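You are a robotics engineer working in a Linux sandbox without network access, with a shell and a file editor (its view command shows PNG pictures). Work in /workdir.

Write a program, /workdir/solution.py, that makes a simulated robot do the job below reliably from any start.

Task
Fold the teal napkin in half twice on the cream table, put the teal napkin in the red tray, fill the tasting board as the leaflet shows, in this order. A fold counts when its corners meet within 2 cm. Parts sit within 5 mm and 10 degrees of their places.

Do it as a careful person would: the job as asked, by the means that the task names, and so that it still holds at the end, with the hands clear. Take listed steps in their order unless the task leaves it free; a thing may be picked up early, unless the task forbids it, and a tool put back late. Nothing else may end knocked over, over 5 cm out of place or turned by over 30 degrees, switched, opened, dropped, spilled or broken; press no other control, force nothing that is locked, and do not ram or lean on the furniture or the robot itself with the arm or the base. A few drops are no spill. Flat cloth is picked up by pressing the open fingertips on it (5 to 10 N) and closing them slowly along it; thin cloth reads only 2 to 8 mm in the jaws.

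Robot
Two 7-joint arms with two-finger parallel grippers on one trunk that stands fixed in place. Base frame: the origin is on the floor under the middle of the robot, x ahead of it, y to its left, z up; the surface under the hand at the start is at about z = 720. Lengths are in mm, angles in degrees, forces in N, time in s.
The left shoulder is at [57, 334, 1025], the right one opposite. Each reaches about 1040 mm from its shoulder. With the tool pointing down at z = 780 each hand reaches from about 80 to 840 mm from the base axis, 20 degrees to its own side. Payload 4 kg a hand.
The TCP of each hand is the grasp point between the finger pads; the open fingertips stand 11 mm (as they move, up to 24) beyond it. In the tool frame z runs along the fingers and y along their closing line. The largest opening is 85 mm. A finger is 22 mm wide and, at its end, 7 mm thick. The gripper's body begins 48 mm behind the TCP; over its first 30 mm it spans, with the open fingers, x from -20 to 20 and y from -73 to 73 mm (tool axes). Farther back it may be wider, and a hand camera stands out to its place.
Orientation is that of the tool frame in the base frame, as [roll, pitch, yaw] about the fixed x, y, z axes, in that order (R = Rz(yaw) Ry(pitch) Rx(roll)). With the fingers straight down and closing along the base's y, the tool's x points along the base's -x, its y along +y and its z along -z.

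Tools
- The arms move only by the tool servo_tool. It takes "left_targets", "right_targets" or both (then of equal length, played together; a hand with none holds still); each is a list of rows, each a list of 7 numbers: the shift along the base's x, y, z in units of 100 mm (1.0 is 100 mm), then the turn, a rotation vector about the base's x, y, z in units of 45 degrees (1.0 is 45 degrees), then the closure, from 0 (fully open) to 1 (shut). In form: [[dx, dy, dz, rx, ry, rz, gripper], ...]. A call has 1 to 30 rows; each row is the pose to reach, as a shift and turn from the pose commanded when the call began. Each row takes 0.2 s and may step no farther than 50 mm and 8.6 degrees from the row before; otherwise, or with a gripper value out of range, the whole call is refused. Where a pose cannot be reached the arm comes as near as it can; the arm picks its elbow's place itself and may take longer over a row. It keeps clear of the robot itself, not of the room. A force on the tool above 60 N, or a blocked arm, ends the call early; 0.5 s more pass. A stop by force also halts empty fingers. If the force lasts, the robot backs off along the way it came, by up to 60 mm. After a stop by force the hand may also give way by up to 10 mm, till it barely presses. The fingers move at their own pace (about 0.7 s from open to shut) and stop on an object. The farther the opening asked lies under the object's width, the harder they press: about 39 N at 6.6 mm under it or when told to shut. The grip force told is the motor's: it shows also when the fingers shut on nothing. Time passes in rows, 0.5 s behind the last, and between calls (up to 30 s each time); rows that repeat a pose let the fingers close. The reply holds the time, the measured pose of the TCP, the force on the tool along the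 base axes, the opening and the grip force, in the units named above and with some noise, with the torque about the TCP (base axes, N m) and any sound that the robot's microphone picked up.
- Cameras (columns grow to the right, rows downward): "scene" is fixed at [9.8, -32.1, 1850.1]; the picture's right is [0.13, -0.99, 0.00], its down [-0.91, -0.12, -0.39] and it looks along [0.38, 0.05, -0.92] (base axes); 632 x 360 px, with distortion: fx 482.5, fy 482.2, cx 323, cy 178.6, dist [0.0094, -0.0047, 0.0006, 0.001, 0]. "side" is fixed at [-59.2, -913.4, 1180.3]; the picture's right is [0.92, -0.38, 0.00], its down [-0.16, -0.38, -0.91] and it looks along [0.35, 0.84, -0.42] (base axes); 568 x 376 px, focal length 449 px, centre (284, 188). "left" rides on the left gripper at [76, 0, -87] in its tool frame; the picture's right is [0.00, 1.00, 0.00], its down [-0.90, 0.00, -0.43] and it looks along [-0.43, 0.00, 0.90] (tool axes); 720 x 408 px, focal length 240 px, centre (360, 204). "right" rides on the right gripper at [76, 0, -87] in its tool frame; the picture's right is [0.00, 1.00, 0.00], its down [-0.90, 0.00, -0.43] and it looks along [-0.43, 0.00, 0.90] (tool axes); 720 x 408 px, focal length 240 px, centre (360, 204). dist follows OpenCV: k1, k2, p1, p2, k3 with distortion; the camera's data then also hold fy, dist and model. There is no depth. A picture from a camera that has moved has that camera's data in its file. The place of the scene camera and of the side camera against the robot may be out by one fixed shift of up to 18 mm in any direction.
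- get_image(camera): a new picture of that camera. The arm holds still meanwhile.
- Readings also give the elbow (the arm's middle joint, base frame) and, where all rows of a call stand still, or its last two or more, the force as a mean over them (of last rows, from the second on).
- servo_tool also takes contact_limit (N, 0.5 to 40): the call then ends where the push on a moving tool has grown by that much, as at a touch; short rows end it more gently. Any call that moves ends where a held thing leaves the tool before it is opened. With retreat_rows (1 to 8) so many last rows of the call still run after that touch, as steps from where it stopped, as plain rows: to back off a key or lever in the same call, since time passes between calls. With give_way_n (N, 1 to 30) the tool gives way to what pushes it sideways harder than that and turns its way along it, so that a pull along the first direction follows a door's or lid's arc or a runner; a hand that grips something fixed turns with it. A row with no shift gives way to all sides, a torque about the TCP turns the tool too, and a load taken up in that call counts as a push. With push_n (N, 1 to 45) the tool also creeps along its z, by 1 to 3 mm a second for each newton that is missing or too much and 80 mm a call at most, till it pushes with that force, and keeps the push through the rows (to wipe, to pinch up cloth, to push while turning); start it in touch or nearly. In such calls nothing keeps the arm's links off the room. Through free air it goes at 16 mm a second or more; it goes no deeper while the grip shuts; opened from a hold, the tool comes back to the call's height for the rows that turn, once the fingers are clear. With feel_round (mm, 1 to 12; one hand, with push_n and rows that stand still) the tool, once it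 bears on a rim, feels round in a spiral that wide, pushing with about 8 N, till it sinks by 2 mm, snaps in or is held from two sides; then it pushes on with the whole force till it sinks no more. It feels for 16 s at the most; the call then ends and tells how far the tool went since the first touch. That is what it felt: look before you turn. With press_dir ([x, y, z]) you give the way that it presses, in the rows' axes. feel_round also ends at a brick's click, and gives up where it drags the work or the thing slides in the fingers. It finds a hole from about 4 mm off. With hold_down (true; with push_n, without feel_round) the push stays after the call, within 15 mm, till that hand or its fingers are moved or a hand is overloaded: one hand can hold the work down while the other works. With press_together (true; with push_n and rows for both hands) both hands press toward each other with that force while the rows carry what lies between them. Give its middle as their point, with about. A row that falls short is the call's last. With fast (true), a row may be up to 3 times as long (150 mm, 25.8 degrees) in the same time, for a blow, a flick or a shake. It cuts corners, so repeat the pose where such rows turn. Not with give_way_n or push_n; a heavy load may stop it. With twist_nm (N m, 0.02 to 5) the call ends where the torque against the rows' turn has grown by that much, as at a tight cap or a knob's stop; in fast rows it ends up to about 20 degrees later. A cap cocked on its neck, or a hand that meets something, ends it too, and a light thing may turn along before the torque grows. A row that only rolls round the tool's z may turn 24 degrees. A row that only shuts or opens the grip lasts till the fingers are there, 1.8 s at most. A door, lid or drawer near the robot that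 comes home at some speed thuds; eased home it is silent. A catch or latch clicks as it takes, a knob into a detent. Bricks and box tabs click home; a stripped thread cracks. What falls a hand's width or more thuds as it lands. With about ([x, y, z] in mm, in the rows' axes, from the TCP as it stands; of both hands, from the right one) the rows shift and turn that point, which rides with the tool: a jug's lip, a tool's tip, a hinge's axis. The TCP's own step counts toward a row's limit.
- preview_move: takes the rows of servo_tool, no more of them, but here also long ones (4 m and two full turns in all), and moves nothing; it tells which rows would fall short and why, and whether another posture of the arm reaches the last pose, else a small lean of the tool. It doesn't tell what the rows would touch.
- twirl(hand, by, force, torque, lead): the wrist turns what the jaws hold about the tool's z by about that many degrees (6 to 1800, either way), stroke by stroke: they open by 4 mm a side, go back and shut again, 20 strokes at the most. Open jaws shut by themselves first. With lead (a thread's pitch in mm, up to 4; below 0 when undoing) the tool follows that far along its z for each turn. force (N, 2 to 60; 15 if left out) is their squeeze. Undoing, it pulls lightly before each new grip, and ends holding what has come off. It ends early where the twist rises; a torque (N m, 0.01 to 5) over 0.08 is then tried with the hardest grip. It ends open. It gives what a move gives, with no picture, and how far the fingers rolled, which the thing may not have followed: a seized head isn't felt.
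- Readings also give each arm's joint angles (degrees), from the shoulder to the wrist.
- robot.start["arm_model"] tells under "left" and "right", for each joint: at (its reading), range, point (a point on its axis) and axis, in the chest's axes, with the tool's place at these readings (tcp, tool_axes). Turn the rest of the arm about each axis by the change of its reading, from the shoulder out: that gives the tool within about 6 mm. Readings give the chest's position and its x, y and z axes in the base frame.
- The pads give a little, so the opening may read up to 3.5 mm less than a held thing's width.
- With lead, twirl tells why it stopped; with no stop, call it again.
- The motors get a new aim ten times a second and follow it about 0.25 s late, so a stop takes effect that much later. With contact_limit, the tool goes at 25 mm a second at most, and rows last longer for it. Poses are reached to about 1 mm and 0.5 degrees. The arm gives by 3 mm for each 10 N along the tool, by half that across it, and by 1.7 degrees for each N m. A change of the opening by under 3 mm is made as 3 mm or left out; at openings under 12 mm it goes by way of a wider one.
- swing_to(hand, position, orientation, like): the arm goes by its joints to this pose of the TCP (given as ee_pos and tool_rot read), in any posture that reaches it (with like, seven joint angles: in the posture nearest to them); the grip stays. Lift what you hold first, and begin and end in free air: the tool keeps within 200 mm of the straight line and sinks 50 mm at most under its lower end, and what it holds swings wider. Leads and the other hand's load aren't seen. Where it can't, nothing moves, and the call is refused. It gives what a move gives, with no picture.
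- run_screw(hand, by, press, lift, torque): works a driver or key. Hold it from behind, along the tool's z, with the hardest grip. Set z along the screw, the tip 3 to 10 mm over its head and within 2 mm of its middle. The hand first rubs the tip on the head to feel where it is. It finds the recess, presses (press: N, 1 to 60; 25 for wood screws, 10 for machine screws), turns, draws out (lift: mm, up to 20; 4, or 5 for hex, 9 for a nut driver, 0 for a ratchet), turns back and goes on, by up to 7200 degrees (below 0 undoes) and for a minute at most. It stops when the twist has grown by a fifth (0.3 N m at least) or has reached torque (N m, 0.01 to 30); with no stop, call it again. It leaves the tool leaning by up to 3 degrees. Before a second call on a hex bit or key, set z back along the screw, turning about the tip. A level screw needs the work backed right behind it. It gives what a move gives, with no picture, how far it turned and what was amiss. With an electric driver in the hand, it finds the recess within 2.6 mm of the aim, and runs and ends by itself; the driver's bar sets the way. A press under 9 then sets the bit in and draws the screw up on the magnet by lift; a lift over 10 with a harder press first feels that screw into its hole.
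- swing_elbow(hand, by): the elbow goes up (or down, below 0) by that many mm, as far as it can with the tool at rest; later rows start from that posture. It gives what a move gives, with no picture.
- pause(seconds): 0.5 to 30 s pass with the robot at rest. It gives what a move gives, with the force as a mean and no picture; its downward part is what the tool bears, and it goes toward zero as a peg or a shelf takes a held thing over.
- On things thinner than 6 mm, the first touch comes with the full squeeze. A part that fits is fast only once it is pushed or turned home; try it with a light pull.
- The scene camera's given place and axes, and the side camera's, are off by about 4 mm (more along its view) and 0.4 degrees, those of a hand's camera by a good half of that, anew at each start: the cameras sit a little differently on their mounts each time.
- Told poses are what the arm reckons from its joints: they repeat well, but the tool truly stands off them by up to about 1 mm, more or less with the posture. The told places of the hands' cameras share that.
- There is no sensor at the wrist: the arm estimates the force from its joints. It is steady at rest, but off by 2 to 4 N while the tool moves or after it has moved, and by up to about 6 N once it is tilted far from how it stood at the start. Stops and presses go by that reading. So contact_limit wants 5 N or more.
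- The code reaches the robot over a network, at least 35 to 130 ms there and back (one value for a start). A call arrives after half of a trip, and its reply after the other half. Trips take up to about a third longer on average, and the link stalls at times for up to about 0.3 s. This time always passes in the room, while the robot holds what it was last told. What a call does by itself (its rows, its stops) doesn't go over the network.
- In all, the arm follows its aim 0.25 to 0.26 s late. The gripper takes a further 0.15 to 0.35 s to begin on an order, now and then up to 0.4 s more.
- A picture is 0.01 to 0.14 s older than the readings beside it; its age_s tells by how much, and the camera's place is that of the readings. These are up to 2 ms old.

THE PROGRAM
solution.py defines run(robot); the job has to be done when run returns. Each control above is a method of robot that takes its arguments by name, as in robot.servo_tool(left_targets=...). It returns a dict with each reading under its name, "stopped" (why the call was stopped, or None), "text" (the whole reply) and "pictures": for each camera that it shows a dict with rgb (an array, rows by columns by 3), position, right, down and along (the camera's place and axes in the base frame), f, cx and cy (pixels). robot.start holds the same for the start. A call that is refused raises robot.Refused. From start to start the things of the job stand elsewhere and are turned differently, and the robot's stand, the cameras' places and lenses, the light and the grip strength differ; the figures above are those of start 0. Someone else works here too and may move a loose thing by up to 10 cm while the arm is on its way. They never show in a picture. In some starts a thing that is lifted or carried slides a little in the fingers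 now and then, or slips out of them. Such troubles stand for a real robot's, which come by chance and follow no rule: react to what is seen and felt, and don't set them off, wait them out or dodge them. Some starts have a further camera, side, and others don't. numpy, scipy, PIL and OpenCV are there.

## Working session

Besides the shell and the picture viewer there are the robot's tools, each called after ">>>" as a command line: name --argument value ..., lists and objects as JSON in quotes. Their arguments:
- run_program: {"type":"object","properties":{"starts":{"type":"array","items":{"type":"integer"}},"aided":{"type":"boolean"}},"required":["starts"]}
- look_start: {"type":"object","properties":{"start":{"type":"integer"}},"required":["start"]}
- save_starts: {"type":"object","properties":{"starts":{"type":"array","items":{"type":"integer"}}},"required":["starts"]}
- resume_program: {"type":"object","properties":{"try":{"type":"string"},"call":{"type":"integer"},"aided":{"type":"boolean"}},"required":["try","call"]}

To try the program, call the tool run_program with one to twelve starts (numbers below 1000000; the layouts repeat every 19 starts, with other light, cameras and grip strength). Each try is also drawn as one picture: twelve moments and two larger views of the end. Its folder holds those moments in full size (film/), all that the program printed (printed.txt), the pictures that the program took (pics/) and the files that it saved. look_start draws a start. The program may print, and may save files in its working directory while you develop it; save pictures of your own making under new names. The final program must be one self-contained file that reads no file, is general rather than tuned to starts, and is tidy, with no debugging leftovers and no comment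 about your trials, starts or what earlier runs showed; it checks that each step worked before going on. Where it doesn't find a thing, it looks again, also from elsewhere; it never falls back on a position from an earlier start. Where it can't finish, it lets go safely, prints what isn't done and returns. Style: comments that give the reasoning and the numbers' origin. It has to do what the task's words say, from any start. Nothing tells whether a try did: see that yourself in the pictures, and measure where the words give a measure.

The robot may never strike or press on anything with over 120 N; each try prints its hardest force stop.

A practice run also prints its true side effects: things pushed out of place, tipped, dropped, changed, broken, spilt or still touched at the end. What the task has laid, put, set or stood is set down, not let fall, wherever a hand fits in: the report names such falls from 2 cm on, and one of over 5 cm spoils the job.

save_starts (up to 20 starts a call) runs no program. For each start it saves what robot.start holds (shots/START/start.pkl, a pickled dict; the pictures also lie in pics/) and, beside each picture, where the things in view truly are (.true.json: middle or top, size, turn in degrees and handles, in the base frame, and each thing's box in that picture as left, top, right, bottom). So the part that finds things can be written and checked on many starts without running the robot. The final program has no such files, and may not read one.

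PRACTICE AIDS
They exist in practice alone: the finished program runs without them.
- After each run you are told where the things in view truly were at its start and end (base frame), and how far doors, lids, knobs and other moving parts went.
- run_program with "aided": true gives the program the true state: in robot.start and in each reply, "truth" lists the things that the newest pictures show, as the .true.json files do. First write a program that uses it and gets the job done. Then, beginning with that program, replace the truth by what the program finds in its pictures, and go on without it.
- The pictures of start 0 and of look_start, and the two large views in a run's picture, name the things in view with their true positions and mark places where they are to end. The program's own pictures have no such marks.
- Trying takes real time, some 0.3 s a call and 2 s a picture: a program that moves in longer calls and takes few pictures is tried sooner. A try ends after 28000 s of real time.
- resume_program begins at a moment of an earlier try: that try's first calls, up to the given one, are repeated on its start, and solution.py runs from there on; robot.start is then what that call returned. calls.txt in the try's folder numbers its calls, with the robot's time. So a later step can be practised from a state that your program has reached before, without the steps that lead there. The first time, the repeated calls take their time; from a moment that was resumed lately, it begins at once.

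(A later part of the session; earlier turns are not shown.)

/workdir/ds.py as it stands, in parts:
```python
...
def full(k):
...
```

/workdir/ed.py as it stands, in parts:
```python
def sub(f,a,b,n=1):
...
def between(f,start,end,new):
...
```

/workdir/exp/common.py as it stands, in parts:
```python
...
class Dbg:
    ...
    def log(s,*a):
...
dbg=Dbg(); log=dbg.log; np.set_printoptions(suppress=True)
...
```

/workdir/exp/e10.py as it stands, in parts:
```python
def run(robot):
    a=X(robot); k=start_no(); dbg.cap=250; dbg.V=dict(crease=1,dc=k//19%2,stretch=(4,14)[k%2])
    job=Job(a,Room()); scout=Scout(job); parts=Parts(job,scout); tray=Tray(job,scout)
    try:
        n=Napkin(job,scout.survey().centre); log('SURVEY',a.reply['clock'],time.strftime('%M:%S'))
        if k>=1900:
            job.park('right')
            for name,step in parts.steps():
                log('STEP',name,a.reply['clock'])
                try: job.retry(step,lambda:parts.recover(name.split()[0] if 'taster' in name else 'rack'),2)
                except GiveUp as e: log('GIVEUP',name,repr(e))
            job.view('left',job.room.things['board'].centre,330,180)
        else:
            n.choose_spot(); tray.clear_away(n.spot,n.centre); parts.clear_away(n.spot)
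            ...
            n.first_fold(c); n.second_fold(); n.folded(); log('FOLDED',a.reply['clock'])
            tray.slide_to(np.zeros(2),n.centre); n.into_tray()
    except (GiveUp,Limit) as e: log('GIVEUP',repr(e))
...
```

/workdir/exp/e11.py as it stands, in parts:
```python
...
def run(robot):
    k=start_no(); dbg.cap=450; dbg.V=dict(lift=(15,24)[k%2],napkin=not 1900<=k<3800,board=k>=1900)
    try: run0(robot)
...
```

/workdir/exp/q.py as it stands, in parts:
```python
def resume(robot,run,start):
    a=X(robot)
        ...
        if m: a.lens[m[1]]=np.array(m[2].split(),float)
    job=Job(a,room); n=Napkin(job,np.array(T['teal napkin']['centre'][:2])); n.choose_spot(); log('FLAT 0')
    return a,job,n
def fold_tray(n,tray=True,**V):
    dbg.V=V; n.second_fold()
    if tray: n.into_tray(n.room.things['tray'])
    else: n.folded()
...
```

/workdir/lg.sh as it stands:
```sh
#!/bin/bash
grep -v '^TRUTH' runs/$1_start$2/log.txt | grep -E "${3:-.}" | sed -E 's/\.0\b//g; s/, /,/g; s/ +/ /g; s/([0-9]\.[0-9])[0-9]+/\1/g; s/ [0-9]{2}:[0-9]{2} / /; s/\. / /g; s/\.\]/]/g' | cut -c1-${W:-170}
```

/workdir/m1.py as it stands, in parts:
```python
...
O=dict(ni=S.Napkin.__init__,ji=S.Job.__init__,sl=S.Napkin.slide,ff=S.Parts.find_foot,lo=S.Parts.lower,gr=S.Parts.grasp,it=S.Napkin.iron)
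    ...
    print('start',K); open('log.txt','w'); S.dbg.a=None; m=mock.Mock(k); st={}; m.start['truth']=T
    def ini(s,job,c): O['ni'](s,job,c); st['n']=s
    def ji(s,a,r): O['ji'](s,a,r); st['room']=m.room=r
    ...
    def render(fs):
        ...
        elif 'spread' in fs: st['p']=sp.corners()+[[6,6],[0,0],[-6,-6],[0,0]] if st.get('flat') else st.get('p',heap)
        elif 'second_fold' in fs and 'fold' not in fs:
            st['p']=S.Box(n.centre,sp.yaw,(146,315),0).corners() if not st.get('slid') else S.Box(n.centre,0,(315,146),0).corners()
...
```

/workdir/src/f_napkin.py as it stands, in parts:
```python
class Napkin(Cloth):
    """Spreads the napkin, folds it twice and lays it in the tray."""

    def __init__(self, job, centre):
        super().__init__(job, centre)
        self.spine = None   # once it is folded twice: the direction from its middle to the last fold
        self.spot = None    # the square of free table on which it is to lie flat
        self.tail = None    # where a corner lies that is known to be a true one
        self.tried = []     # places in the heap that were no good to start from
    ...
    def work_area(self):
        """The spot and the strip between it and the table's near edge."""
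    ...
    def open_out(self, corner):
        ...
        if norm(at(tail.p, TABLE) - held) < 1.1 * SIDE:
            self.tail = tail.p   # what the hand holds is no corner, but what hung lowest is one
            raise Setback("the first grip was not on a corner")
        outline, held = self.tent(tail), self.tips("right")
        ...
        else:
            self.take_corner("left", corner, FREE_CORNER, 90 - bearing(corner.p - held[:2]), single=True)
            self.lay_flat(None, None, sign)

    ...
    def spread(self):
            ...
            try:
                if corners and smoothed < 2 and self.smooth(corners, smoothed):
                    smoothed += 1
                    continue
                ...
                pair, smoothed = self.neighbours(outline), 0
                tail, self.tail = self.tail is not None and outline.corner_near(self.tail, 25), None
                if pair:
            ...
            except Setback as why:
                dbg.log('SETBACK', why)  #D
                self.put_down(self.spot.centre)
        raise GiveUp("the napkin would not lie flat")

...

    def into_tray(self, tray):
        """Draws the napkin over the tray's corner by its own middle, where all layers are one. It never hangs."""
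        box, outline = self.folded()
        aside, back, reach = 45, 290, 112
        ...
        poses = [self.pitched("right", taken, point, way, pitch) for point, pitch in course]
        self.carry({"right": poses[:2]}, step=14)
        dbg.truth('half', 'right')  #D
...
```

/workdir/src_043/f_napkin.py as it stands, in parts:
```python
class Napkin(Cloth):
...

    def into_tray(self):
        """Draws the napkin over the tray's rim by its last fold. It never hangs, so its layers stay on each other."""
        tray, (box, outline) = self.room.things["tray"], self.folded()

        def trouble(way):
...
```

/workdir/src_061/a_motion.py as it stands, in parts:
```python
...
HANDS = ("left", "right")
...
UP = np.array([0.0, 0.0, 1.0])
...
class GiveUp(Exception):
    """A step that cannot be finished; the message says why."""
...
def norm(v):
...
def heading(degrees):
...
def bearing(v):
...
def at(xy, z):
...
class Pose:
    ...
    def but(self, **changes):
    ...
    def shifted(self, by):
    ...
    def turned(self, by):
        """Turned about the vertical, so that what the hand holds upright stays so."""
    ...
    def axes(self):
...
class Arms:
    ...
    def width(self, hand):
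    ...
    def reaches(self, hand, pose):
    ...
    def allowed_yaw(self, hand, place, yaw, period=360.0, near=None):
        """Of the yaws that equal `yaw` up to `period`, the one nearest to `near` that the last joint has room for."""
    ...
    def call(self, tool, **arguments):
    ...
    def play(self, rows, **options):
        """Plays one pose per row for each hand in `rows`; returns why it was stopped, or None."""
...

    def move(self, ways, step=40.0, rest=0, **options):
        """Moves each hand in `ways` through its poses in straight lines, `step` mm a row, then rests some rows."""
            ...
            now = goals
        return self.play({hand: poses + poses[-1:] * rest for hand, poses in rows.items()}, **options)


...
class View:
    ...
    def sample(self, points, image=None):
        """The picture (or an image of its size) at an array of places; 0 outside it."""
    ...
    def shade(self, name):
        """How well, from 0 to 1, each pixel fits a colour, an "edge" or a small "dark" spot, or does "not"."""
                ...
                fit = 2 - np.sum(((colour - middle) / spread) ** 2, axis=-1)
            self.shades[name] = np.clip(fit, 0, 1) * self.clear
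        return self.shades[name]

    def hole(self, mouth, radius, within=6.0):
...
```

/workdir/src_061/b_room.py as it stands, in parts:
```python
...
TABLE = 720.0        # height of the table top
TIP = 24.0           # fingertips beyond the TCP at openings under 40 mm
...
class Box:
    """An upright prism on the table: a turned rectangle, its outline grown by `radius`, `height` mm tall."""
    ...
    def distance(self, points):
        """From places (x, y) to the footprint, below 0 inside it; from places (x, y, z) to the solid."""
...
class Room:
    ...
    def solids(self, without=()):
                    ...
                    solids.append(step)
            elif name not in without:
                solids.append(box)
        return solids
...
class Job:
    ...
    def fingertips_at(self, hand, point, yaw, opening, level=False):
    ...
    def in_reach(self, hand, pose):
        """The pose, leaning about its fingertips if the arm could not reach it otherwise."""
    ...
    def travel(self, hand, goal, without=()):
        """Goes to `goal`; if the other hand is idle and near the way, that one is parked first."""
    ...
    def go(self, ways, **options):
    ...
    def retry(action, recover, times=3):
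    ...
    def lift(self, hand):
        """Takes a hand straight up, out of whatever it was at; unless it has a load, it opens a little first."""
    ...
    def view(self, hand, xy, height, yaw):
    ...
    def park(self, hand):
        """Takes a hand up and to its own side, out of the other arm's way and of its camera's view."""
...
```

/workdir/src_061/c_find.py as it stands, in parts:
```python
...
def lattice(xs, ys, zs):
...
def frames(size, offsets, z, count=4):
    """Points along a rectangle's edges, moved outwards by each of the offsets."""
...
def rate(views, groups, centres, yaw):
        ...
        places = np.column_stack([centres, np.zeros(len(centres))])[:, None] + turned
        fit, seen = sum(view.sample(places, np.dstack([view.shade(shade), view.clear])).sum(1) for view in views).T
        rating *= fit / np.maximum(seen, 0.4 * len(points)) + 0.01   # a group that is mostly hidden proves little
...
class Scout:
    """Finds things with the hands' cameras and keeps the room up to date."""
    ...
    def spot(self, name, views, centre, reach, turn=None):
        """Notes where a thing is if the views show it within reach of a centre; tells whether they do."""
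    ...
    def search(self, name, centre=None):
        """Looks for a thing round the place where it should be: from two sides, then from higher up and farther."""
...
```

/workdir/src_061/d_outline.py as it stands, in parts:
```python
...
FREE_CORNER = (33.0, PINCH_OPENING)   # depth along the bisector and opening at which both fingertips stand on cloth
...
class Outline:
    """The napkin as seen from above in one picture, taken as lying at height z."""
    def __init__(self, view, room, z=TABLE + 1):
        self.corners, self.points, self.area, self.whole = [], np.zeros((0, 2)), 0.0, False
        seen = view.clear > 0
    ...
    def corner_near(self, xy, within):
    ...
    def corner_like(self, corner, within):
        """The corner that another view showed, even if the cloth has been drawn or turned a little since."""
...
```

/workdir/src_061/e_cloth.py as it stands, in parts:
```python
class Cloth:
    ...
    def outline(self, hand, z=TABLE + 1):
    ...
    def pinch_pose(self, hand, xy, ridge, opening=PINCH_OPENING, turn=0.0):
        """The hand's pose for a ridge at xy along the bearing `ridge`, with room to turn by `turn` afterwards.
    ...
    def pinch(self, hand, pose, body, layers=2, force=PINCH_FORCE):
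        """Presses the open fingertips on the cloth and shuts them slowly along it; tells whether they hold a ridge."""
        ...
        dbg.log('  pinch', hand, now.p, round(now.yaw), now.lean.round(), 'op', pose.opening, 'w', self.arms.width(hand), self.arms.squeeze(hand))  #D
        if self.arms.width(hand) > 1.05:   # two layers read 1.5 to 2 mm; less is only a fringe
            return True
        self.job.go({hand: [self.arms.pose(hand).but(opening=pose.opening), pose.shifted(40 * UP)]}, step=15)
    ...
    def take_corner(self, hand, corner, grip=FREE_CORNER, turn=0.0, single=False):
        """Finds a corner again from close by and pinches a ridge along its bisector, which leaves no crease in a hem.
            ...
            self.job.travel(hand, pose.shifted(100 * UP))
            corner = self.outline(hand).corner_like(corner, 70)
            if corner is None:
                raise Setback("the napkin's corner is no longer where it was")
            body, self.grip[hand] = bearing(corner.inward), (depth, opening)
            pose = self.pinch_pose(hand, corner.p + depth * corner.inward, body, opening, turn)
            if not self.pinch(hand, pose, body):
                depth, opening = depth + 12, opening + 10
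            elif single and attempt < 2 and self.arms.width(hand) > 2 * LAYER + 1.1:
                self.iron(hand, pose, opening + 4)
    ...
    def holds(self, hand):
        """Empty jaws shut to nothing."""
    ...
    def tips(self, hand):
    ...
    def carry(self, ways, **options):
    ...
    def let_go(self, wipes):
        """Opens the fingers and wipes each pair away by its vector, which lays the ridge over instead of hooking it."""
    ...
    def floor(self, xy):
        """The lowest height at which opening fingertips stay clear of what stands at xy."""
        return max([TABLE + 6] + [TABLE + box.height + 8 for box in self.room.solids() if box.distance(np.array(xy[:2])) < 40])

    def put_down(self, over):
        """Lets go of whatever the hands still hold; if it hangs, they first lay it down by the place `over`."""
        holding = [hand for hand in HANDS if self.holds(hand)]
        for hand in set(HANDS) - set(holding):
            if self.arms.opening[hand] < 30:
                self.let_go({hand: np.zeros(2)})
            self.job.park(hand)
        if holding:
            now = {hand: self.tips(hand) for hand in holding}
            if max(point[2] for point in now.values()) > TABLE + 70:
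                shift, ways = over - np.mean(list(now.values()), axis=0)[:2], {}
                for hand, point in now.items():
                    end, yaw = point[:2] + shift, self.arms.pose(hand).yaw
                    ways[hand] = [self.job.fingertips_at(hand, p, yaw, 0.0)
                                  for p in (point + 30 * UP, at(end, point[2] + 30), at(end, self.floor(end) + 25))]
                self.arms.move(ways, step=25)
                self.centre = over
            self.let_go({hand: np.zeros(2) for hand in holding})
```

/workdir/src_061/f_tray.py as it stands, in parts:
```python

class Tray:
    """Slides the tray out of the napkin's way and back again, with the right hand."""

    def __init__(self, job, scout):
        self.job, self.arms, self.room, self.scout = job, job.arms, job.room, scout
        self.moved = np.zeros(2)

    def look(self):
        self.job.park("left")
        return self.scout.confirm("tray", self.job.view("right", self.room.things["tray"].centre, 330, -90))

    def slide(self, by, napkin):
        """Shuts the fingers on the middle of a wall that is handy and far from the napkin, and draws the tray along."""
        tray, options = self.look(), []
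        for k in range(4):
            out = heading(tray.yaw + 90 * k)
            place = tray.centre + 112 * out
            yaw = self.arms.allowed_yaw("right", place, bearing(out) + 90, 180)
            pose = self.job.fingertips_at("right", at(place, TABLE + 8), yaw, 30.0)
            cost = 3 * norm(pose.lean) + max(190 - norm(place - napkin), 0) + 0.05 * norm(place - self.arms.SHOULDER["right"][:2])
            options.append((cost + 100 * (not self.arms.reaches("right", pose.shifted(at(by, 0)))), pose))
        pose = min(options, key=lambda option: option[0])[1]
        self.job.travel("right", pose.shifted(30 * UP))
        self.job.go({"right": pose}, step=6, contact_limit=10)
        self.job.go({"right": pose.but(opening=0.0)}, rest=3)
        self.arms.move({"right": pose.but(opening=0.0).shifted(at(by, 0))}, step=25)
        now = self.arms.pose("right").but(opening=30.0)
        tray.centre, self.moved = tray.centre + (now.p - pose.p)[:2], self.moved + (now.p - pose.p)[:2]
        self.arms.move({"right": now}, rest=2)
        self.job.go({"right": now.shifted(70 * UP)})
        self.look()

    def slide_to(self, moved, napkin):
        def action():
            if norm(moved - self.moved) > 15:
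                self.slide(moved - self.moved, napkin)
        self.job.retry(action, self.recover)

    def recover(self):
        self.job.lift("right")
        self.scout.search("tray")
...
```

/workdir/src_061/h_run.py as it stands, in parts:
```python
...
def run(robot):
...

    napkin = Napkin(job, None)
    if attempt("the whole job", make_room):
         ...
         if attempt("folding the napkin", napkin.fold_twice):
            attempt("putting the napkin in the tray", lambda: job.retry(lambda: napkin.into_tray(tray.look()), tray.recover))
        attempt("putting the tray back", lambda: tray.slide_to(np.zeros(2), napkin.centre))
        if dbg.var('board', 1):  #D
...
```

>>> run_program --starts '[0,19,38]' --aided true

```text
start 0: the program ran to its end; ended at 32 s after 14 calls; force stops 0; side effects: none; picture: runs/062_start0/film.png
truly, at the start (base frame, mm): teal napkin middle [493.0, -136.0, 740.0], its own corners [[496.0, -26.0, 721.0], [550.0, -143.0, 739.0], [552.0, -195.0, 721.0], [437.0, -163.0, 721.0]], 21% lying open; cream table top [505.0, -100.0, 720.0], turned -90.0 degrees; red tray top [384.0, -403.0, 724.0], turned -84.0 degrees; vanilla taster middle [428.0, 224.0, 750.0], turned 161.0 degrees; wafer roll middle [557.0, 356.0, 762.0], turned -95.0 degrees; gelato spoon middle [547.0, 237.0, 771.0], turned -95.0 degrees; strawberry taster middle [460.0, 82.0, 750.0], turned -44.0 degrees; wafer roll middle [554.0, 317.0, 762.0], turned -95.0 degrees; gelato spoon middle [543.0, 197.0, 771.0], turned -95.0 degrees; chocolate taster middle [466.0, 393.0, 750.0], turned 99.0 degrees; wafer roll middle [550.0, 277.0, 762.0], turned -95.0 degrees; gelato spoon middle [540.0, 157.0, 771.0], turned -95.0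 degrees; table number middle [536.0, 117.0, 771.0], turned -95.0 degrees; garnish rack middle [547.0, 237.0, 734.0], turned -95.0 degrees; tasting leaflet middle [699.0, 310.0, 853.0], turned -90.0 degrees; tasting board middle [330.0, 225.0, 730.0], turned -90.0 degrees
truly, at the end (base frame, mm): teal napkin middle [493.0, -136.0, 740.0], its own corners [[496.0, -26.0, 721.0], [550.0, -143.0, 739.0], [552.0, -195.0, 721.0], [437.0, -163.0, 721.0]], 21% lying open; cream table top [505.0, -100.0, 720.0], turned -90.0 degrees; red tray top [384.0, -403.0, 724.0], turned -84.0 degrees; vanilla taster middle [428.0, 224.0, 750.0], turned 161.0 degrees; wafer roll middle [557.0, 356.0, 762.0], turned -95.0 degrees; gelato spoon middle [547.0, 237.0, 771.0], turned -95.0 degrees; strawberry taster middle [460.0, 82.0, 750.0], turned -44.0 degrees; wafer roll middle [554.0, 317.0, 762.0], turned -95.0 degrees; gelato spoon middle [543.0, 197.0, 771.0], turned -95.0 degrees; chocolate taster middle [466.0, 393.0, 750.0], turned 99.0 degrees; wafer roll middle [550.0, 277.0, 762.0], turned -95.0 degrees; gelato spoon middle [540.0, 157.0, 771.0], turned -95.0 degrees; table number middle [536.0, 117.0, 771.0], turned -95.0 degrees; red tray middle [384.0, -403.0, 730.0], turned -84.0 degrees; tasting board middle [330.0, 225.0, 730.0], turned -90.0 degrees; garnish rack middle [547.0, 237.0, 734.0], turned -95.0 degrees

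start 19: the program ran to its end; ended at 66 s after 21 calls; force stops 0; side effects: none; picture: runs/062_start19/film.png
truly, at the start (base frame, mm): teal napkin middle [493.0, -136.0, 740.0], its own corners [[496.0, -26.0, 721.0], [550.0, -143.0, 739.0], [552.0, -195.0, 721.0], [437.0, -163.0, 721.0]], 21% lying open; cream table top [505.0, -100.0, 720.0], turned -90.0 degrees; red tray top [384.0, -403.0, 724.0], turned -84.0 degrees; vanilla taster middle [428.0, 224.0, 750.0], turned 161.0 degrees; wafer roll middle [557.0, 356.0, 762.0], turned -95.0 degrees; gelato spoon middle [547.0, 237.0, 771.0], turned -95.0 degrees; strawberry taster middle [460.0, 82.0, 750.0], turned -44.0 degrees; wafer roll middle [554.0, 317.0, 762.0], turned -95.0 degrees; gelato spoon middle [543.0, 197.0, 771.0], turned -95.0 degrees; chocolate taster middle [466.0, 393.0, 750.0], turned 99.0 degrees; wafer roll middle [550.0, 277.0, 762.0], turned -95.0 degrees; gelato spoon middle [540.0, 157.0, 771.0], turned -95.0 degrees; table number middle [536.0, 117.0, 771.0], turned -95.0 degrees; garnish rack middle [547.0, 237.0, 734.0], turned -95.0 degrees; tasting board middle [330.0, 225.0, 730.0], turned -90.0 degrees; tasting leaflet middle [699.0, 310.0, 853.0], turned -90.0 degrees
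truly, at the end (base frame, mm): teal napkin middle [493.0, -136.0, 740.0], its own corners [[496.0, -26.0, 721.0], [550.0, -143.0, 739.0], [552.0, -195.0, 721.0], [437.0, -163.0, 721.0]], 21% lying open; cream table top [505.0, -100.0, 720.0], turned -90.0 degrees; red tray top [384.0, -403.0, 724.0], turned -84.0 degrees; vanilla taster middle [428.0, 224.0, 750.0], turned 161.0 degrees; wafer roll middle [557.0, 356.0, 762.0], turned -95.0 degrees; gelato spoon middle [547.0, 237.0, 771.0], turned -95.0 degrees; strawberry taster middle [460.0, 82.0, 750.0], turned -44.0 degrees; wafer roll middle [554.0, 317.0, 762.0], turned -95.0 degrees; gelato spoon middle [543.0, 197.0, 771.0], turned -95.0 degrees; chocolate taster middle [466.0, 393.0, 750.0], turned 99.0 degrees; wafer roll middle [550.0, 277.0, 762.0], turned -95.0 degrees; gelato spoon middle [540.0, 157.0, 771.0], turned -95.0 degrees; table number middle [536.0, 117.0, 771.0], turned -95.0 degrees; tasting board middle [330.0, 225.0, 730.0], turned -90.0 degrees; garnish rack middle [547.0, 237.0, 734.0], turned -95.0 degrees; red tray middle [384.0, -403.0, 730.0], turned -84.0 degrees

start 38: the program ran to its end; ended at 69 s after 21 calls; force stops 0; side effects: none; picture: runs/062_start38/film.png
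truly, at the start (base frame, mm): teal napkin middle [493.0, -136.0, 740.0], its own corners [[496.0, -26.0, 721.0], [550.0, -143.0, 739.0], [552.0, -195.0, 721.0], [437.0, -163.0, 721.0]], 21% lying open; cream table top [505.0, -100.0, 720.0], turned -90.0 degrees; red tray top [384.0, -403.0, 724.0], turned -84.0 degrees; vanilla taster middle [428.0, 224.0, 750.0], turned 161.0 degrees; wafer roll middle [557.0, 356.0, 762.0], turned -95.0 degrees; gelato spoon middle [547.0, 237.0, 771.0], turned -95.0 degrees; strawberry taster middle [460.0, 82.0, 750.0], turned -44.0 degrees; wafer roll middle [554.0, 317.0, 762.0], turned -95.0 degrees; gelato spoon middle [543.0, 197.0, 771.0], turned -95.0 degrees; chocolate taster middle [466.0, 393.0, 750.0], turned 99.0 degrees; wafer roll middle [550.0, 277.0, 762.0], turned -95.0 degrees; gelato spoon middle [540.0, 157.0, 771.0], turned -95.0 degrees; table number middle [536.0, 117.0, 771.0], turned -95.0 degrees; tasting leaflet middle [699.0, 310.0, 853.0], turned -90.0 degrees; garnish rack middle [547.0, 237.0, 734.0], turned -95.0 degrees; tasting board middle [330.0, 225.0, 730.0], turned -90.0 degrees
truly, at the end (base frame, mm): teal napkin middle [493.0, -136.0, 740.0], its own corners [[496.0, -26.0, 721.0], [550.0, -143.0, 739.0], [552.0, -195.0, 721.0], [437.0, -163.0, 721.0]], 21% lying open; cream table top [505.0, -100.0, 720.0], turned -90.0 degrees; red tray top [384.0, -403.0, 724.0], turned -84.0 degrees; vanilla taster middle [428.0, 224.0, 750.0], turned 161.0 degrees; wafer roll middle [557.0, 356.0, 762.0], turned -95.0 degrees; gelato spoon middle [547.0, 237.0, 771.0], turned -95.0 degrees; strawberry taster middle [460.0, 82.0, 750.0], turned -44.0 degrees; wafer roll middle [554.0,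 317.0, 762.0], turned -95.0 degrees; gelato spoon middle [543.0, 197.0, 771.0], turned -95.0 degrees; chocolate taster middle [466.0, 393.0, 750.0], turned 99.0 degrees; wafer roll middle [550.0, 277.0, 762.0], turned -95.0 degrees; gelato spoon middle [540.0, 157.0, 771.0], turned -95.0 degrees; table number middle [536.0, 117.0, 771.0], turned -95.0 degrees; tasting board middle [330.0, 225.0, 730.0], turned -90.0 degrees; garnish rack middle [547.0, 237.0, 734.0], turned -95.0 degrees; red tray middle [384.0, -403.0, 730.0], turned -84.0 degrees
```

```bash
cd /workdir; for s in 0 19 38; do echo $s; W=150 ./lg.sh 062 $s; done
```

```text
0
start 3 [ 521 -153 1011] elb [ 282 -347 1382] swivel 25 [-3,32,-41,77,21,78,142]
 go 6.2 [ 449 -230 1100] elb [ 155 -342 1435] swivel 8 [-4,13,-23,82,5,85,70]
elbow 200 7 [ 450 -229 1100] elb [ 156 -342 1434] swivel 8 [-4,14,-23,82,5,85,70]
elbow -60 9.9 [ 450 -229 1100] elb [ 246 -468 1376] swivel 49 [-34,34,-87,81,34,95,42]
elbow -60 11.3 [ 450 -229 1100] elb [ 314 -498 1315] swivel 73 [-31,47,-105,81,48,106,28]
elbow 300 14.2 [ 450 -229 1100] elb [ 167 -365 1430] swivel 14 [-15,16,-40,82,10,86,66]
swing [50,30,30,90,-15,70] 17.7 [ 450 -229 1100] elb [ 143 -286 1435] swivel -6 [31,12,22,83,-4,86,80]
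elbow 30 18.6 [ 450 -229 1100] elb [ 143 -286 1435] swivel -6 [31,12,22,83,-4,86,80]
elbow 200 19.5 [ 450 -229 1100] elb [ 143 -286 1435] swivel -6 [31,12,22,83,-4,86,80]
elbow -60 22.6 [ 450 -229 1100] elb [ 157 -118 1375] swivel -51 [68,33,94,84,-33,97,112]
elbow -60 24 [ 450 -229 1100] elb [ 204 -58 1311] swivel -75 [65,46,111,84,-45,109,126]
 go 26.4 [ 580 -438 900] elb [ 392 -189 1242] swivel -63 [25,58,80,83,-57,85,144]
elbow 200 29.3 [ 580 -438 900] elb [ 317 -349 1358] swivel -9 [-3,38,15,82,-11,62,110]
elbow -60 31.6 [ 580 -438 900] elb [ 360 -232 1303] swivel -43 [20,48,60,83,-42,74,134]
19
start 3.2 [ 437 -145 1056] elb [ 198 -342 1422] swivel 17 [-2,20,-40,85,13,79,142]
 go 6.3 [ 450 -230 1100] elb [ 156 -339 1435] swivel 7 [-2,14,-21,82,5,85,71]
swing [-45,25,-35,90,15,70] 8.5 [ 450 -230 1100] elb [ 176 -386 1425] swivel 20 [-22,18,-51,82,15,87,61]
 go 10.5 [400 -60 900] elb [ 304 -314 1367] swivel 30 [6,36,-51,100,32,59,52]
 go 14.1 [ 445 -89 1191] elb [ 217 -288 1413] swivel 17 [17,23,-28,53,11,106,-30]
 go 17.9 [ 445 -539 901] elb [ 208 -452 1399] swivel 7 [-38,27,-13,101,8,53,32]
 go 20.1 [ 446 -540 1058] elb [ 162 -417 1424] swivel 6 [-38,19,-14,82,4,80,35]
 go 22.9 [ 175 -401 1062] elb [ -69 -205 1405] swivel -10 [-46,-25,-7,121,-3,84,49]
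 go 26.2 [ 579 -437 900] elb [ 299 -444 1352] swivel 15 [-24,39,-22,81,15,63,10]
 go 29.8 [ 176 -270 1070] elb [-137 -242 1386] swivel -35 [-26,-30,-22,120,-11,89,-34]
 go 33.2 [ 580 -270 900] elb [ 325 -392 1346] swivel 23 [-12,41,-32,82,23,64,-64]
 go 38.1 [ 450 -229 1099] elb [ 227 -450 1392] swivel 42 [-33,30,-80,81,30,92,46]
 go 40 [400 -60 900] elb [ 360 -348 1320] swivel 48 [-2,46,-70,100,47,69,38]
 go 43.6 [ 446 -89 1190] elb [ 245 -312 1403] swivel 30 [8,27,-49,53,21,107,-37]
 go 46.8 [ 444 -540 900] elb [ 183 -514 1383] swivel 22 [-54,32,-38,100,24,56,17]
 go 48.2 [ 446 -540 1061] elb [ 141 -469 1414] swivel 20 [-57,23,-43,81,16,82,24]
 go 50.2 [ 175 -399 1059] elb [ 6 -134 1393] swivel -29 [-76,-29,-20,122,-10,86,69]
 go 53.9 [ 579 -439 902] elb [ 296 -505 1326] swivel 32 [-35,45,-44,80,31,68,-2]
 go 56.8 [ 175 -269 1069] elb [-111 -133 1355] swivel -58 [-50,-38,-28,120,-17,94,-13]
 go 60.5 [ 581 -270 900] elb [ 343 -442 1316] swivel 37 [-20,47,-51,81,36,70,-74]
 go 65.5 [ 450 -230 1100] elb [ 288 -490 1341] swivel 64 [-32,42,-98,81,43,102,33]
38
start 8.4 [536 -92 984] elb [ 298 -284 1369] swivel 18 [12,36,-26,72,15,76,142]
 go 11.4 [ 450 -230 1100] elb [ 150 -323 1436] swivel 3 [8,12,-9,82,2,85,74]
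 go 13.2 [400 -59 900] elb [ 239 -251 1397] swivel 10 [25,28,-19,101,10,53,72]
 go 16.8 [ 445 -88 1191] elb [ 186 -248 1418] swivel -1 [35,21,6,54,-2,105,-21]
 go 20.6 [ 446 -540 900] elb [ 246 -387 1398] swivel -9 [-15,27,19,101,-11,53,49]
 go 22.7 [ 445 -541 1059] elb [ 189 -368 1424] swivel -8 [-14,18,21,83,-6,80,45]
 go 24.7 [ 174 -400 1060] elb [-125 -304 1402] swivel 12 [-10,-27,11,122,5,84,29]
 go 27.3 [ 581 -437 899] elb [ 317 -365 1356] swivel -5 [-7,38,9,81,-6,63,27]
 go 30.9 [ 176 -270 1072] elb [-121 -375 1402] swivel -10 [12,-26,-8,120,-3,86,-59]
 go 34.2 [ 578 -270 900] elb [ 308 -309 1364] swivel 1 [6,36,0,83,0,61,-46]
 go 39.2 [ 451 -230 1100] elb [ 161 -352 1433] swivel 11 [-9,15,-31,82,7,85,68]
 go 41.2 [399 -59 900] elb [ 269 -283 1387] swivel 20 [14,31,-35,100,22,56,62]
 go 44.8 [ 446 -89 1190] elb [ 201 -272 1417] swivel 9 [24,21,-13,54,5,105,-26]
 go 48.5 [ 445 -540 900] elb [ 225 -424 1401] swivel 0 [-28,27,1,101,0,53,39]
 go 50.7 [ 445 -540 1059] elb [ 171 -396 1425] swivel 0 [-28,18,1,82,0,80,39]
 go 53.5 [ 175 -400 1061] elb [ -99 -249 1406] swivel 0 [-29,-25,2,122,1,83,40]
 go 56.8 [ 579 -437 900] elb [ 305 -408 1358] swivel 6 [-16,38,-8,81,5,62,17]
 go 60.5 [ 175 -270 1069] elb [-135 -304 1397] swivel -23 [-9,-28,-17,120,-7,87,-45]
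 go 63.9 [ 580 -270 901] elb [ 315 -351 1359] swivel 12 [-3,38,-17,83,12,61,-56]
 go 68.9 [ 450 -230 1099] elb [ 186 -399 1420] swivel 24 [-25,21,-58,81,17,88,58]
```

```bash
cd /workdir && ls runs/057_start76/pics/*.png | sed -n 20,32p | tr '\n' ' '; python3 mont.py 3 480 $(ls runs/057_start76/pics/*.png | awk -F/ '{n=substr($4,1,3)+0; if (n>=74 && n<=101) print}')
```

```text
runs/057_start76/pics/062_left.png runs/057_start76/pics/073_scene.png runs/057_start76/pics/079_left.png runs/057_start76/pics/086_right.png runs/057_start76/pics/093_left.png runs/057_start76/pics/099_right.png runs/057_start76/pics/101_right.png runs/057_start76/pics/103_right.png runs/057_start76/pics/113_scene.png runs/057_start76/pics/118_left.png runs/057_start76/pics/127_scene.png runs/057_start76/pics/133_left.png runs/057_start76/pics/140_right.png 
```

View /workdir/view/m.png

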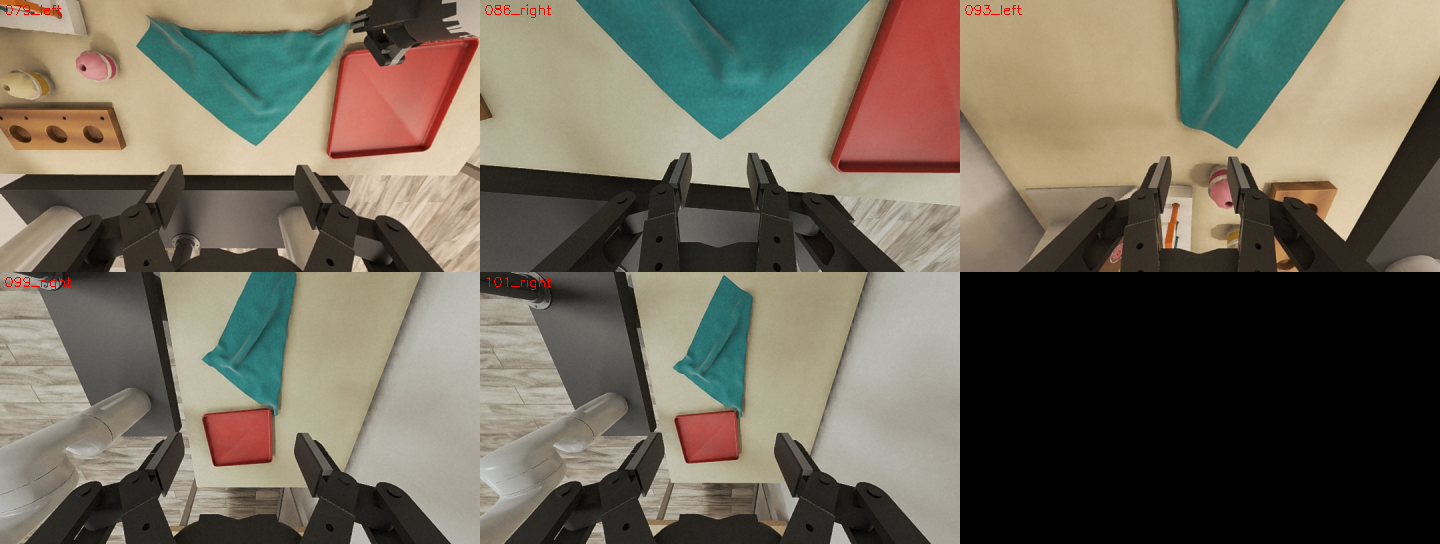

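```bash
cd /workdir && python3 - <<'E'
from ed import *
# --- elbows
f='src/a_motion.py'
sub(f,'''    def move(self, ways, step=40.0, rest=0, **options):''','''    def move(self, ways, step=40.0, rest=0, again=True, **options):''')
sub(f,'''        return self.play({hand: poses + poses[-1:] * rest for hand, poses in rows.items()}, **options)
''','''        stopped = self.play({hand: poses + poses[-1:] * rest for hand, poses in rows.items()}, **options)
        if stopped and again and "would meet" in self.reply["text"]:
            # The elbows drift as the hands turn. At their highest, each is on its own side again.
            for hand in HANDS:
                self.call("swing_elbow", hand=hand, by=300)
            now = {hand: self.pose(hand) for hand in rows}
            reached = np.argmin(np.sum([[norm(pose.p - now[hand].p) + abs(pose.yaw - now[hand].yaw) for pose in rows[hand]]
                                        for hand in rows], axis=0))
            return self.move({hand: poses[reached:] for hand, poses in rows.items()}, step, rest, False, **options)
        return stopped
''')
sub(f,'''            self.shades[name] = np.clip(fit, 0, 1) * self.clear
        return self.shades[name]
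''','''            self.shades[name] = np.clip(fit, 0, 1) * self.shows(name)
        return self.shades[name]

    def shows(self, name):
        """1 where a shade can be judged; the napkin may hide the red of the tray."""
        return self.clear * (self.teal < 0.2) if name.endswith("red") else self.clear
''')
sub('src/c_find.py',"np.dstack([view.shade(shade), view.clear])","np.dstack([view.shade(shade), view.shows(shade)])")
# --- tray walls
sub('src/b_room.py','''            elif name not in without:
''','''            elif name == "tray" and name not in without:
                solids += [Box(box.place(112 * heading(90 * k)), box.yaw + 90 * k, (6, 226), box.height) for k in range(4)]
            elif name not in without:
''')
f='src/e_cloth.py'
sub(f,'''for box in self.room.solids() if box.distance(np.array(xy[:2])) < 40])''','''for box in self.room.solids() + [self.room.things["tray"]]
                                  if box.distance(np.array(xy[:2])) < 40])''')
sub(f,'''        if self.arms.width(hand) > 1.05:   # two layers read 1.5 to 2 mm; less is only a fringe
''','''        if 1.3 < self.arms.width(hand) < 12:   # two layers read 1.5 to 2 mm; less is only a fringe, much more is not cloth
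''')
sub(f,'''            corner = self.outline(hand).corner_like(corner, 70)
            if corner is None:
''','''            corner = (self.outline(hand).corner_like(corner, 70)
                      or Outline(self.job.view(hand, corner.p, 270, pose.yaw), self.room).corner_like(corner, 115))
            if corner is None:
''')
sub(f,'''            pose = self.pinch_pose(hand, corner.p + depth * corner.inward, body, opening, turn)
            if not self.pinch(hand, pose, body):''','''            pose = self.pinch_pose(hand, corner.p + depth * corner.inward, body, opening, turn)
            if norm((pose.p - self.arms.pose(hand).p)[:2]) > 35 or abs(pose.yaw - self.arms.yaw[hand]) > 40:
                self.job.travel(hand, pose.shifted(70 * UP))
            if not self.pinch(hand, pose, body):''')
between(f,"    def put_down(self, over):",None,'''    def put_down(self, over):
        """Lets go of whatever the hands still hold. If it hangs, they first lay it down by the place `over`.

        So they do if it lies across the tray's rim, on which it would catch and drag the tray along when it is taken up.
        """
        holding = [hand for hand in HANDS if self.holds(hand)]
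        for hand in set(HANDS) - set(holding):
            if self.arms.opening[hand] < 30:
                self.let_go({hand: np.zeros(2)})
            self.job.park(hand)
        if holding:
            now = {hand: self.tips(hand) for hand in holding}
            if any(point[2] > TABLE + 50 or self.room.things["tray"].distance(point[:2]) < 15 for point in now.values()):
                shift, ways = over - np.mean(list(now.values()), axis=0)[:2], {}
                for hand, point in now.items():
                    end, top, yaw = point[:2] + shift, max(point[2] + 30, TABLE + 130), self.arms.pose(hand).yaw
                    ways[hand] = [self.job.fingertips_at(hand, p, yaw, 0.0)
                                  for p in (at(point, top), at(end, top), at(end, self.floor(end) + 25))]
                self.arms.move(ways, step=25)
                self.centre = (self.centre + over) / 2
            self.let_go({hand: np.zeros(2) for hand in holding})
''')
sub('src/d_outline.py',"        self.corners, self.points, self.area, self.whole = [], np.zeros((0, 2)), 0.0, False","        self.view, self.corners, self.points, self.area, self.whole = view, [], np.zeros((0, 2)), 0.0, False")
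open('src/f_tray.py','w').write('''

class Tray:
    """Slides the tray out of the napkin's way and back again, with the right hand."""

    def __init__(self, job, scout):
        self.job, self.arms, self.room, self.scout = job, job.arms, job.room, scout
        self.moved, self.turned = np.zeros(2), 0.0   # by the robot; what someone else does to it is not undone
        self.touched = False   # whether a hand or the napkin may have moved it since it was last seen

    def look(self):
        self.job.park("left")
        old = self.room.things["tray"]
        if not self.scout.spot("tray", [self.job.view("right", old.centre, 330, -90)], old.centre, 25, 8):
            self.scout.search("tray")
        new = self.room.things["tray"]
        if self.touched:
            self.moved, self.turned = self.moved + new.centre - old.centre, self.turned + new.yaw - old.yaw
        self.touched = False
        return new

    def slide(self, by, turn, napkin):
        """Shuts the fingers on the middle of a wall that is handy and far from the napkin, and draws the tray along."""
        tray, options = self.room.things["tray"], []
        for k in range(4):
            out = heading(tray.yaw + 90 * k)
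            place = tray.centre + 112 * out
            yaw = self.arms.allowed_yaw("right", place, bearing(out) + 90, 180)
            pose = self.job.fingertips_at("right", at(place, TABLE + 8), yaw, 30.0)
            end = pose.turned(turn).shifted(at(by + 112 * (heading(bearing(out) + turn) - out), 0))
            cost = 3 * norm(pose.lean) + max(190 - norm(place - napkin), 0) + 0.05 * norm(place - self.arms.SHOULDER["right"][:2])
            options.append((cost + 100 * (not self.arms.reaches("right", end)), pose, end))
        pose, end = min(options, key=lambda option: option[0])[1:]
        self.job.travel("right", pose.shifted(30 * UP))
        self.touched = True
        self.job.go({"right": pose}, step=6, contact_limit=10)
        self.job.go({"right": pose.but(opening=0.0)}, rest=3)
        self.arms.move({"right": end.but(opening=0.0)}, step=25)
        now = self.arms.pose("right").but(opening=30.0)
        self.arms.move({"right": now}, rest=2)
        tray.centre, tray.yaw, self.moved, self.turned = tray.centre + by, tray.yaw + turn, self.moved + by, self.turned + turn
        self.job.go({"right": now.shifted(70 * UP)})

    def bring(self, need, napkin):
        """Slides the tray until the shift and the turn that `need` gives are small; tells whether it had to."""
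        for attempt in range(4):
            self.look()
            by, turn = need()
            if norm(by) < 20 + 5 * attempt and abs(turn) < 12:
                return attempt > 0
            try:
                self.slide(by, turn, napkin)
            except Setback as why:
                dbg.log('SETBACK', why)  #D
                self.job.lift("right")
        raise GiveUp("the tray would not slide to its place")

    def put_back(self, napkin):
        self.bring(lambda: (-self.moved, -self.turned), napkin)

    def clear_away(self, area, napkin):
        """Takes a short shift that keeps the tray on the table, and 110 mm or at the least 45 mm from an area."""
        def need():
            shifts = lattice(np.arange(-150, 151, 10), np.arange(-450, 1, 10), [0])[:, :2]
            rim = self.room.things["tray"].place(frames((230, 230), [0], 0, 9)[:, :2] * 1.02)
            rims, lengths = rim + shifts[:, None], np.linalg.norm(shifts, axis=1)
            overhang = np.maximum(self.room.table.distance(rims).max(1) - max(self.room.table.distance(rim).max(), -20), 0)
            gap = area.distance(rims).min(1)
            return shifts[np.argmin(lengths + 8 * np.maximum(45 - gap, 0) + 2 * np.maximum(110 - gap, 0) + 30 * overhang)], 0.0

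        return self.bring(need, napkin)

    def keep_clear(self, area, outline):
        """Clears the tray away again if the picture of the napkin shows red in the area; tells whether it did."""
        places = area.place(lattice(*(np.arange(-half - 25, half + 26, 10) for half in area.size / 2), [0])[:, :2])
        red = outline.view.sample(np.column_stack([places, np.full(len(places), TABLE + 12)])[None], outline.view.shade("red"))
        slid = red.sum() > 8 and self.clear_away(area, outline.centre)
        self.touched |= self.room.things["tray"].distance(outline.points).min() < 0
        return slid
''')
f='src/f_napkin.py'
sub(f,'''    def __init__(self, job, centre):
        super().__init__(job, centre)
''','''    def __init__(self, job, tray, centre):
        super().__init__(job, centre)
        self.tray = tray
''')
sub(f,"self.tail = None    # where a corner lies that is known to be a true one","self.tail = None    # a corner that is known to be a true one")
sub(f,"self.tail = tail.p   # what","self.tail = tail   # what")
sub(f,"self.tail = tail.p\n","self.tail = tail\n")
sub(f,"tail, self.tail = self.tail is not None and outline.corner_near(self.tail, 25), None","tail, self.tail = self.tail and outline.corner_like(self.tail, 50), None")
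sub(f,'''            try:
                if corners and smoothed''','''            try:
                if self.tray.keep_clear(self.work_area(), outline):
                    continue
                if corners and smoothed''')
sub(f,'''                dbg.log('SETBACK', why)  #D
                self.put_down(self.spot.centre)
''','''                dbg.log('SETBACK', why)  #D
                self.put_down(self.spot.place((140, -130)) if self.tail else self.spot.centre)   # the tail is to stay uncovered
''')
sub(f,'''        else:
            self.take_corner("left", corner, FREE_CORNER''','''        else:
            away = self.arms.pose("right").but(lean=30 * heading(90))   # takes that forearm out of the left hand's way
            self.carry({"right": self.job.in_reach("right", away.but(p=held - TIP * away.axes[:, 2]))})
            self.take_corner("left", corner, FREE_CORNER''')
sub(f,'''    def into_tray(self, tray):
        """Draws the napkin over the tray's corner by its own middle, where all layers are one. It never hangs."""
''','''    def into_tray(self):
        """Draws the napkin over the tray's corner by its own middle, where all layers are one. It never hangs."""
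        tray = self.tray.look()
''')
sub(f,'''        self.carry({"right": poses[:2]}, step=14)''','''        self.tray.touched = True
        self.carry({"right": poses[:2]}, step=14)''')
f='src/h_run.py'
sub(f,"napkin = Napkin(job, None)","napkin = Napkin(job, tray, None)")
sub(f,'lambda: job.retry(lambda: napkin.into_tray(tray.look()), tray.recover))','lambda: job.retry(napkin.into_tray, lambda: job.lift("right")))')
sub(f,'lambda: tray.slide_to(np.zeros(2), napkin.centre))','lambda: tray.put_back(napkin.centre))')
sub('exp/q.py',"n=Napkin(job,np.array","n=Napkin(job,Tray(job,Scout(job)),np.array")
sub('exp/q.py',"n.into_tray(n.room.things['tray'])","n.into_tray()")
sub('m1.py',"def ini(s,job,c): O['ni'](s,job,c)","def ini(s,job,t,c): O['ni'](s,job,t,c)")
sub('m1.py',"elif 'second_fold' in fs and 'fold' not in fs:","elif ('second_fold' in fs or 'turn_lengthwise' in fs) and 'fold' not in fs:")
sub('exp/e11.py',"lift=(15,24)[k%2],","")
E
./build.sh common e11 && time python3 m1.py 0 1 2 3 4 5 6 7 8 9 10 11 12 13 14 15 16 17 18 2>&1 | cut -c1-200 | tail -90
```

```text
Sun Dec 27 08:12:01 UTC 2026
start 8
    REACH left 728 lay_over<fold<first_fold<action<retry
    HANDS 8 second_fold<action<retry<fold_twice
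    HANDS 9 pinch_layers<second_fold<action<retry
    HANDS 8 bite<second_fold<action<retry
    YAW left 165 through<fold<second_fold<action
The job is done.
   ['spot [ 450. -185.]']
start 9
    ROOM left -2 travel<over<stand
    REACH left 731 lay_over<fold<first_fold<action<retry
    HANDS 8 second_fold<action<retry<fold_twice
    HANDS 9 pinch_layers<second_fold<action<retry
    HANDS 8 bite<second_fold<action<retry
The job is done.
   ['spot [525. -70.]']
start 10
    REACH left 729 let_go<tent<open_out<spread<action
    HANDS 8 second_fold<action<retry<fold_twice
    HANDS 9 pinch_layers<second_fold<action<retry
    HANDS 8 bite<second_fold<action<retry
    REACH right 732 into_tray<retry<<lambda><attempt
    REACH right 748 lay_over<into_tray<retry<<lambda><attempt
    REACH right 750 travel<view<look<folded
The job is done.
   ['spot [ 525. -175.]']
start 11
    REACH left 730 lay_over<fold<first_fold<action<retry
    HANDS 8 second_fold<action<retry<fold_twice
    HANDS 9 pinch_layers<second_fold<action<retry
    HANDS 8 bite<second_fold<action<retry
    REACH right 730 lay_over<into_tray<retry<<lambda><attempt
The job is done.
   ['spot [ 475. -135.]']
start 12
    HANDS 8 second_fold<action<retry<fold_twice
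    HANDS 9 pinch_layers<second_fold<action<retry
    HANDS 8 bite<second_fold<action<retry
The job is done.
   ['spot [450. -55.]']
start 13
    YAW right 172 slide<bring<clear_away<make_room<attempt
    YAW right 172 slide<bring<clear_away<make_room
    HANDS 8 second_fold<action<retry<fold_twice
    HANDS 9 pinch_layers<second_fold<action<retry
    HANDS 8 bite<second_fold<action<retry
    YAW left 164 through<fold<second_fold<action
The job is done.
   ['spot [ 450. -165.]']
start 14
    HANDS 8 second_fold<action<retry<fold_twice
    HANDS 9 pinch_layers<second_fold<action<retry
    HANDS 8 bite<second_fold<action<retry
    ROOM right -6 slide<bring<put_back<<lambda><attempt
The job is done.
   ['spot [ 450. -135.]']
start 15
    REACH left 730 lay_over<fold<first_fold<action<retry
    HANDS 8 second_fold<action<retry<fold_twice
    HANDS 9 pinch_layers<second_fold<action<retry
    HANDS 8 bite<second_fold<action<retry
    YAW left 164 through<fold<second_fold<action
The job is done.
   ['spot [ 450. -180.]']
start 16
    HANDS 8 second_fold<action<retry<fold_twice
    HANDS 9 pinch_layers<second_fold<action<retry
    HANDS 8 bite<second_fold<action<retry
    REACH right 730 lay_over<into_tray<retry<<lambda><attempt
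    REACH right 729 travel<view<look<folded
    ROOM right 2 slide<bring<put_back<<lambda><attempt
The job is done.
   ['spot [ 475. -150.]']
start 17
    REACH left 729 let_go<tent<open_out<spread<action
    REACH left 730 lay_over<fold<first_fold<action<retry
    HANDS 8 second_fold<action<retry<fold_twice
    HANDS 9 pinch_layers<second_fold<action<retry
    HANDS 8 bite<second_fold<action<retry
    REACH right 731 lay_over<into_tray<retry<<lambda><attempt
    REACH right 729 travel<view<look<folded
The job is done.
   ['spot [ 525. -170.]']
start 18
    REACH left 728 lay_over<fold<first_fold<action<retry
    HANDS 8 second_fold<action<retry<fold_twice
    HANDS 9 pinch_layers<second_fold<action<retry
    HANDS 8 bite<second_fold<action<retry
The job is done.
   ['spot [ 450. -155.]', 'SETBACK no hand can get at the napkin there']
real	1m20.323s
user	1m17.962s
sys	0m2.934s
```

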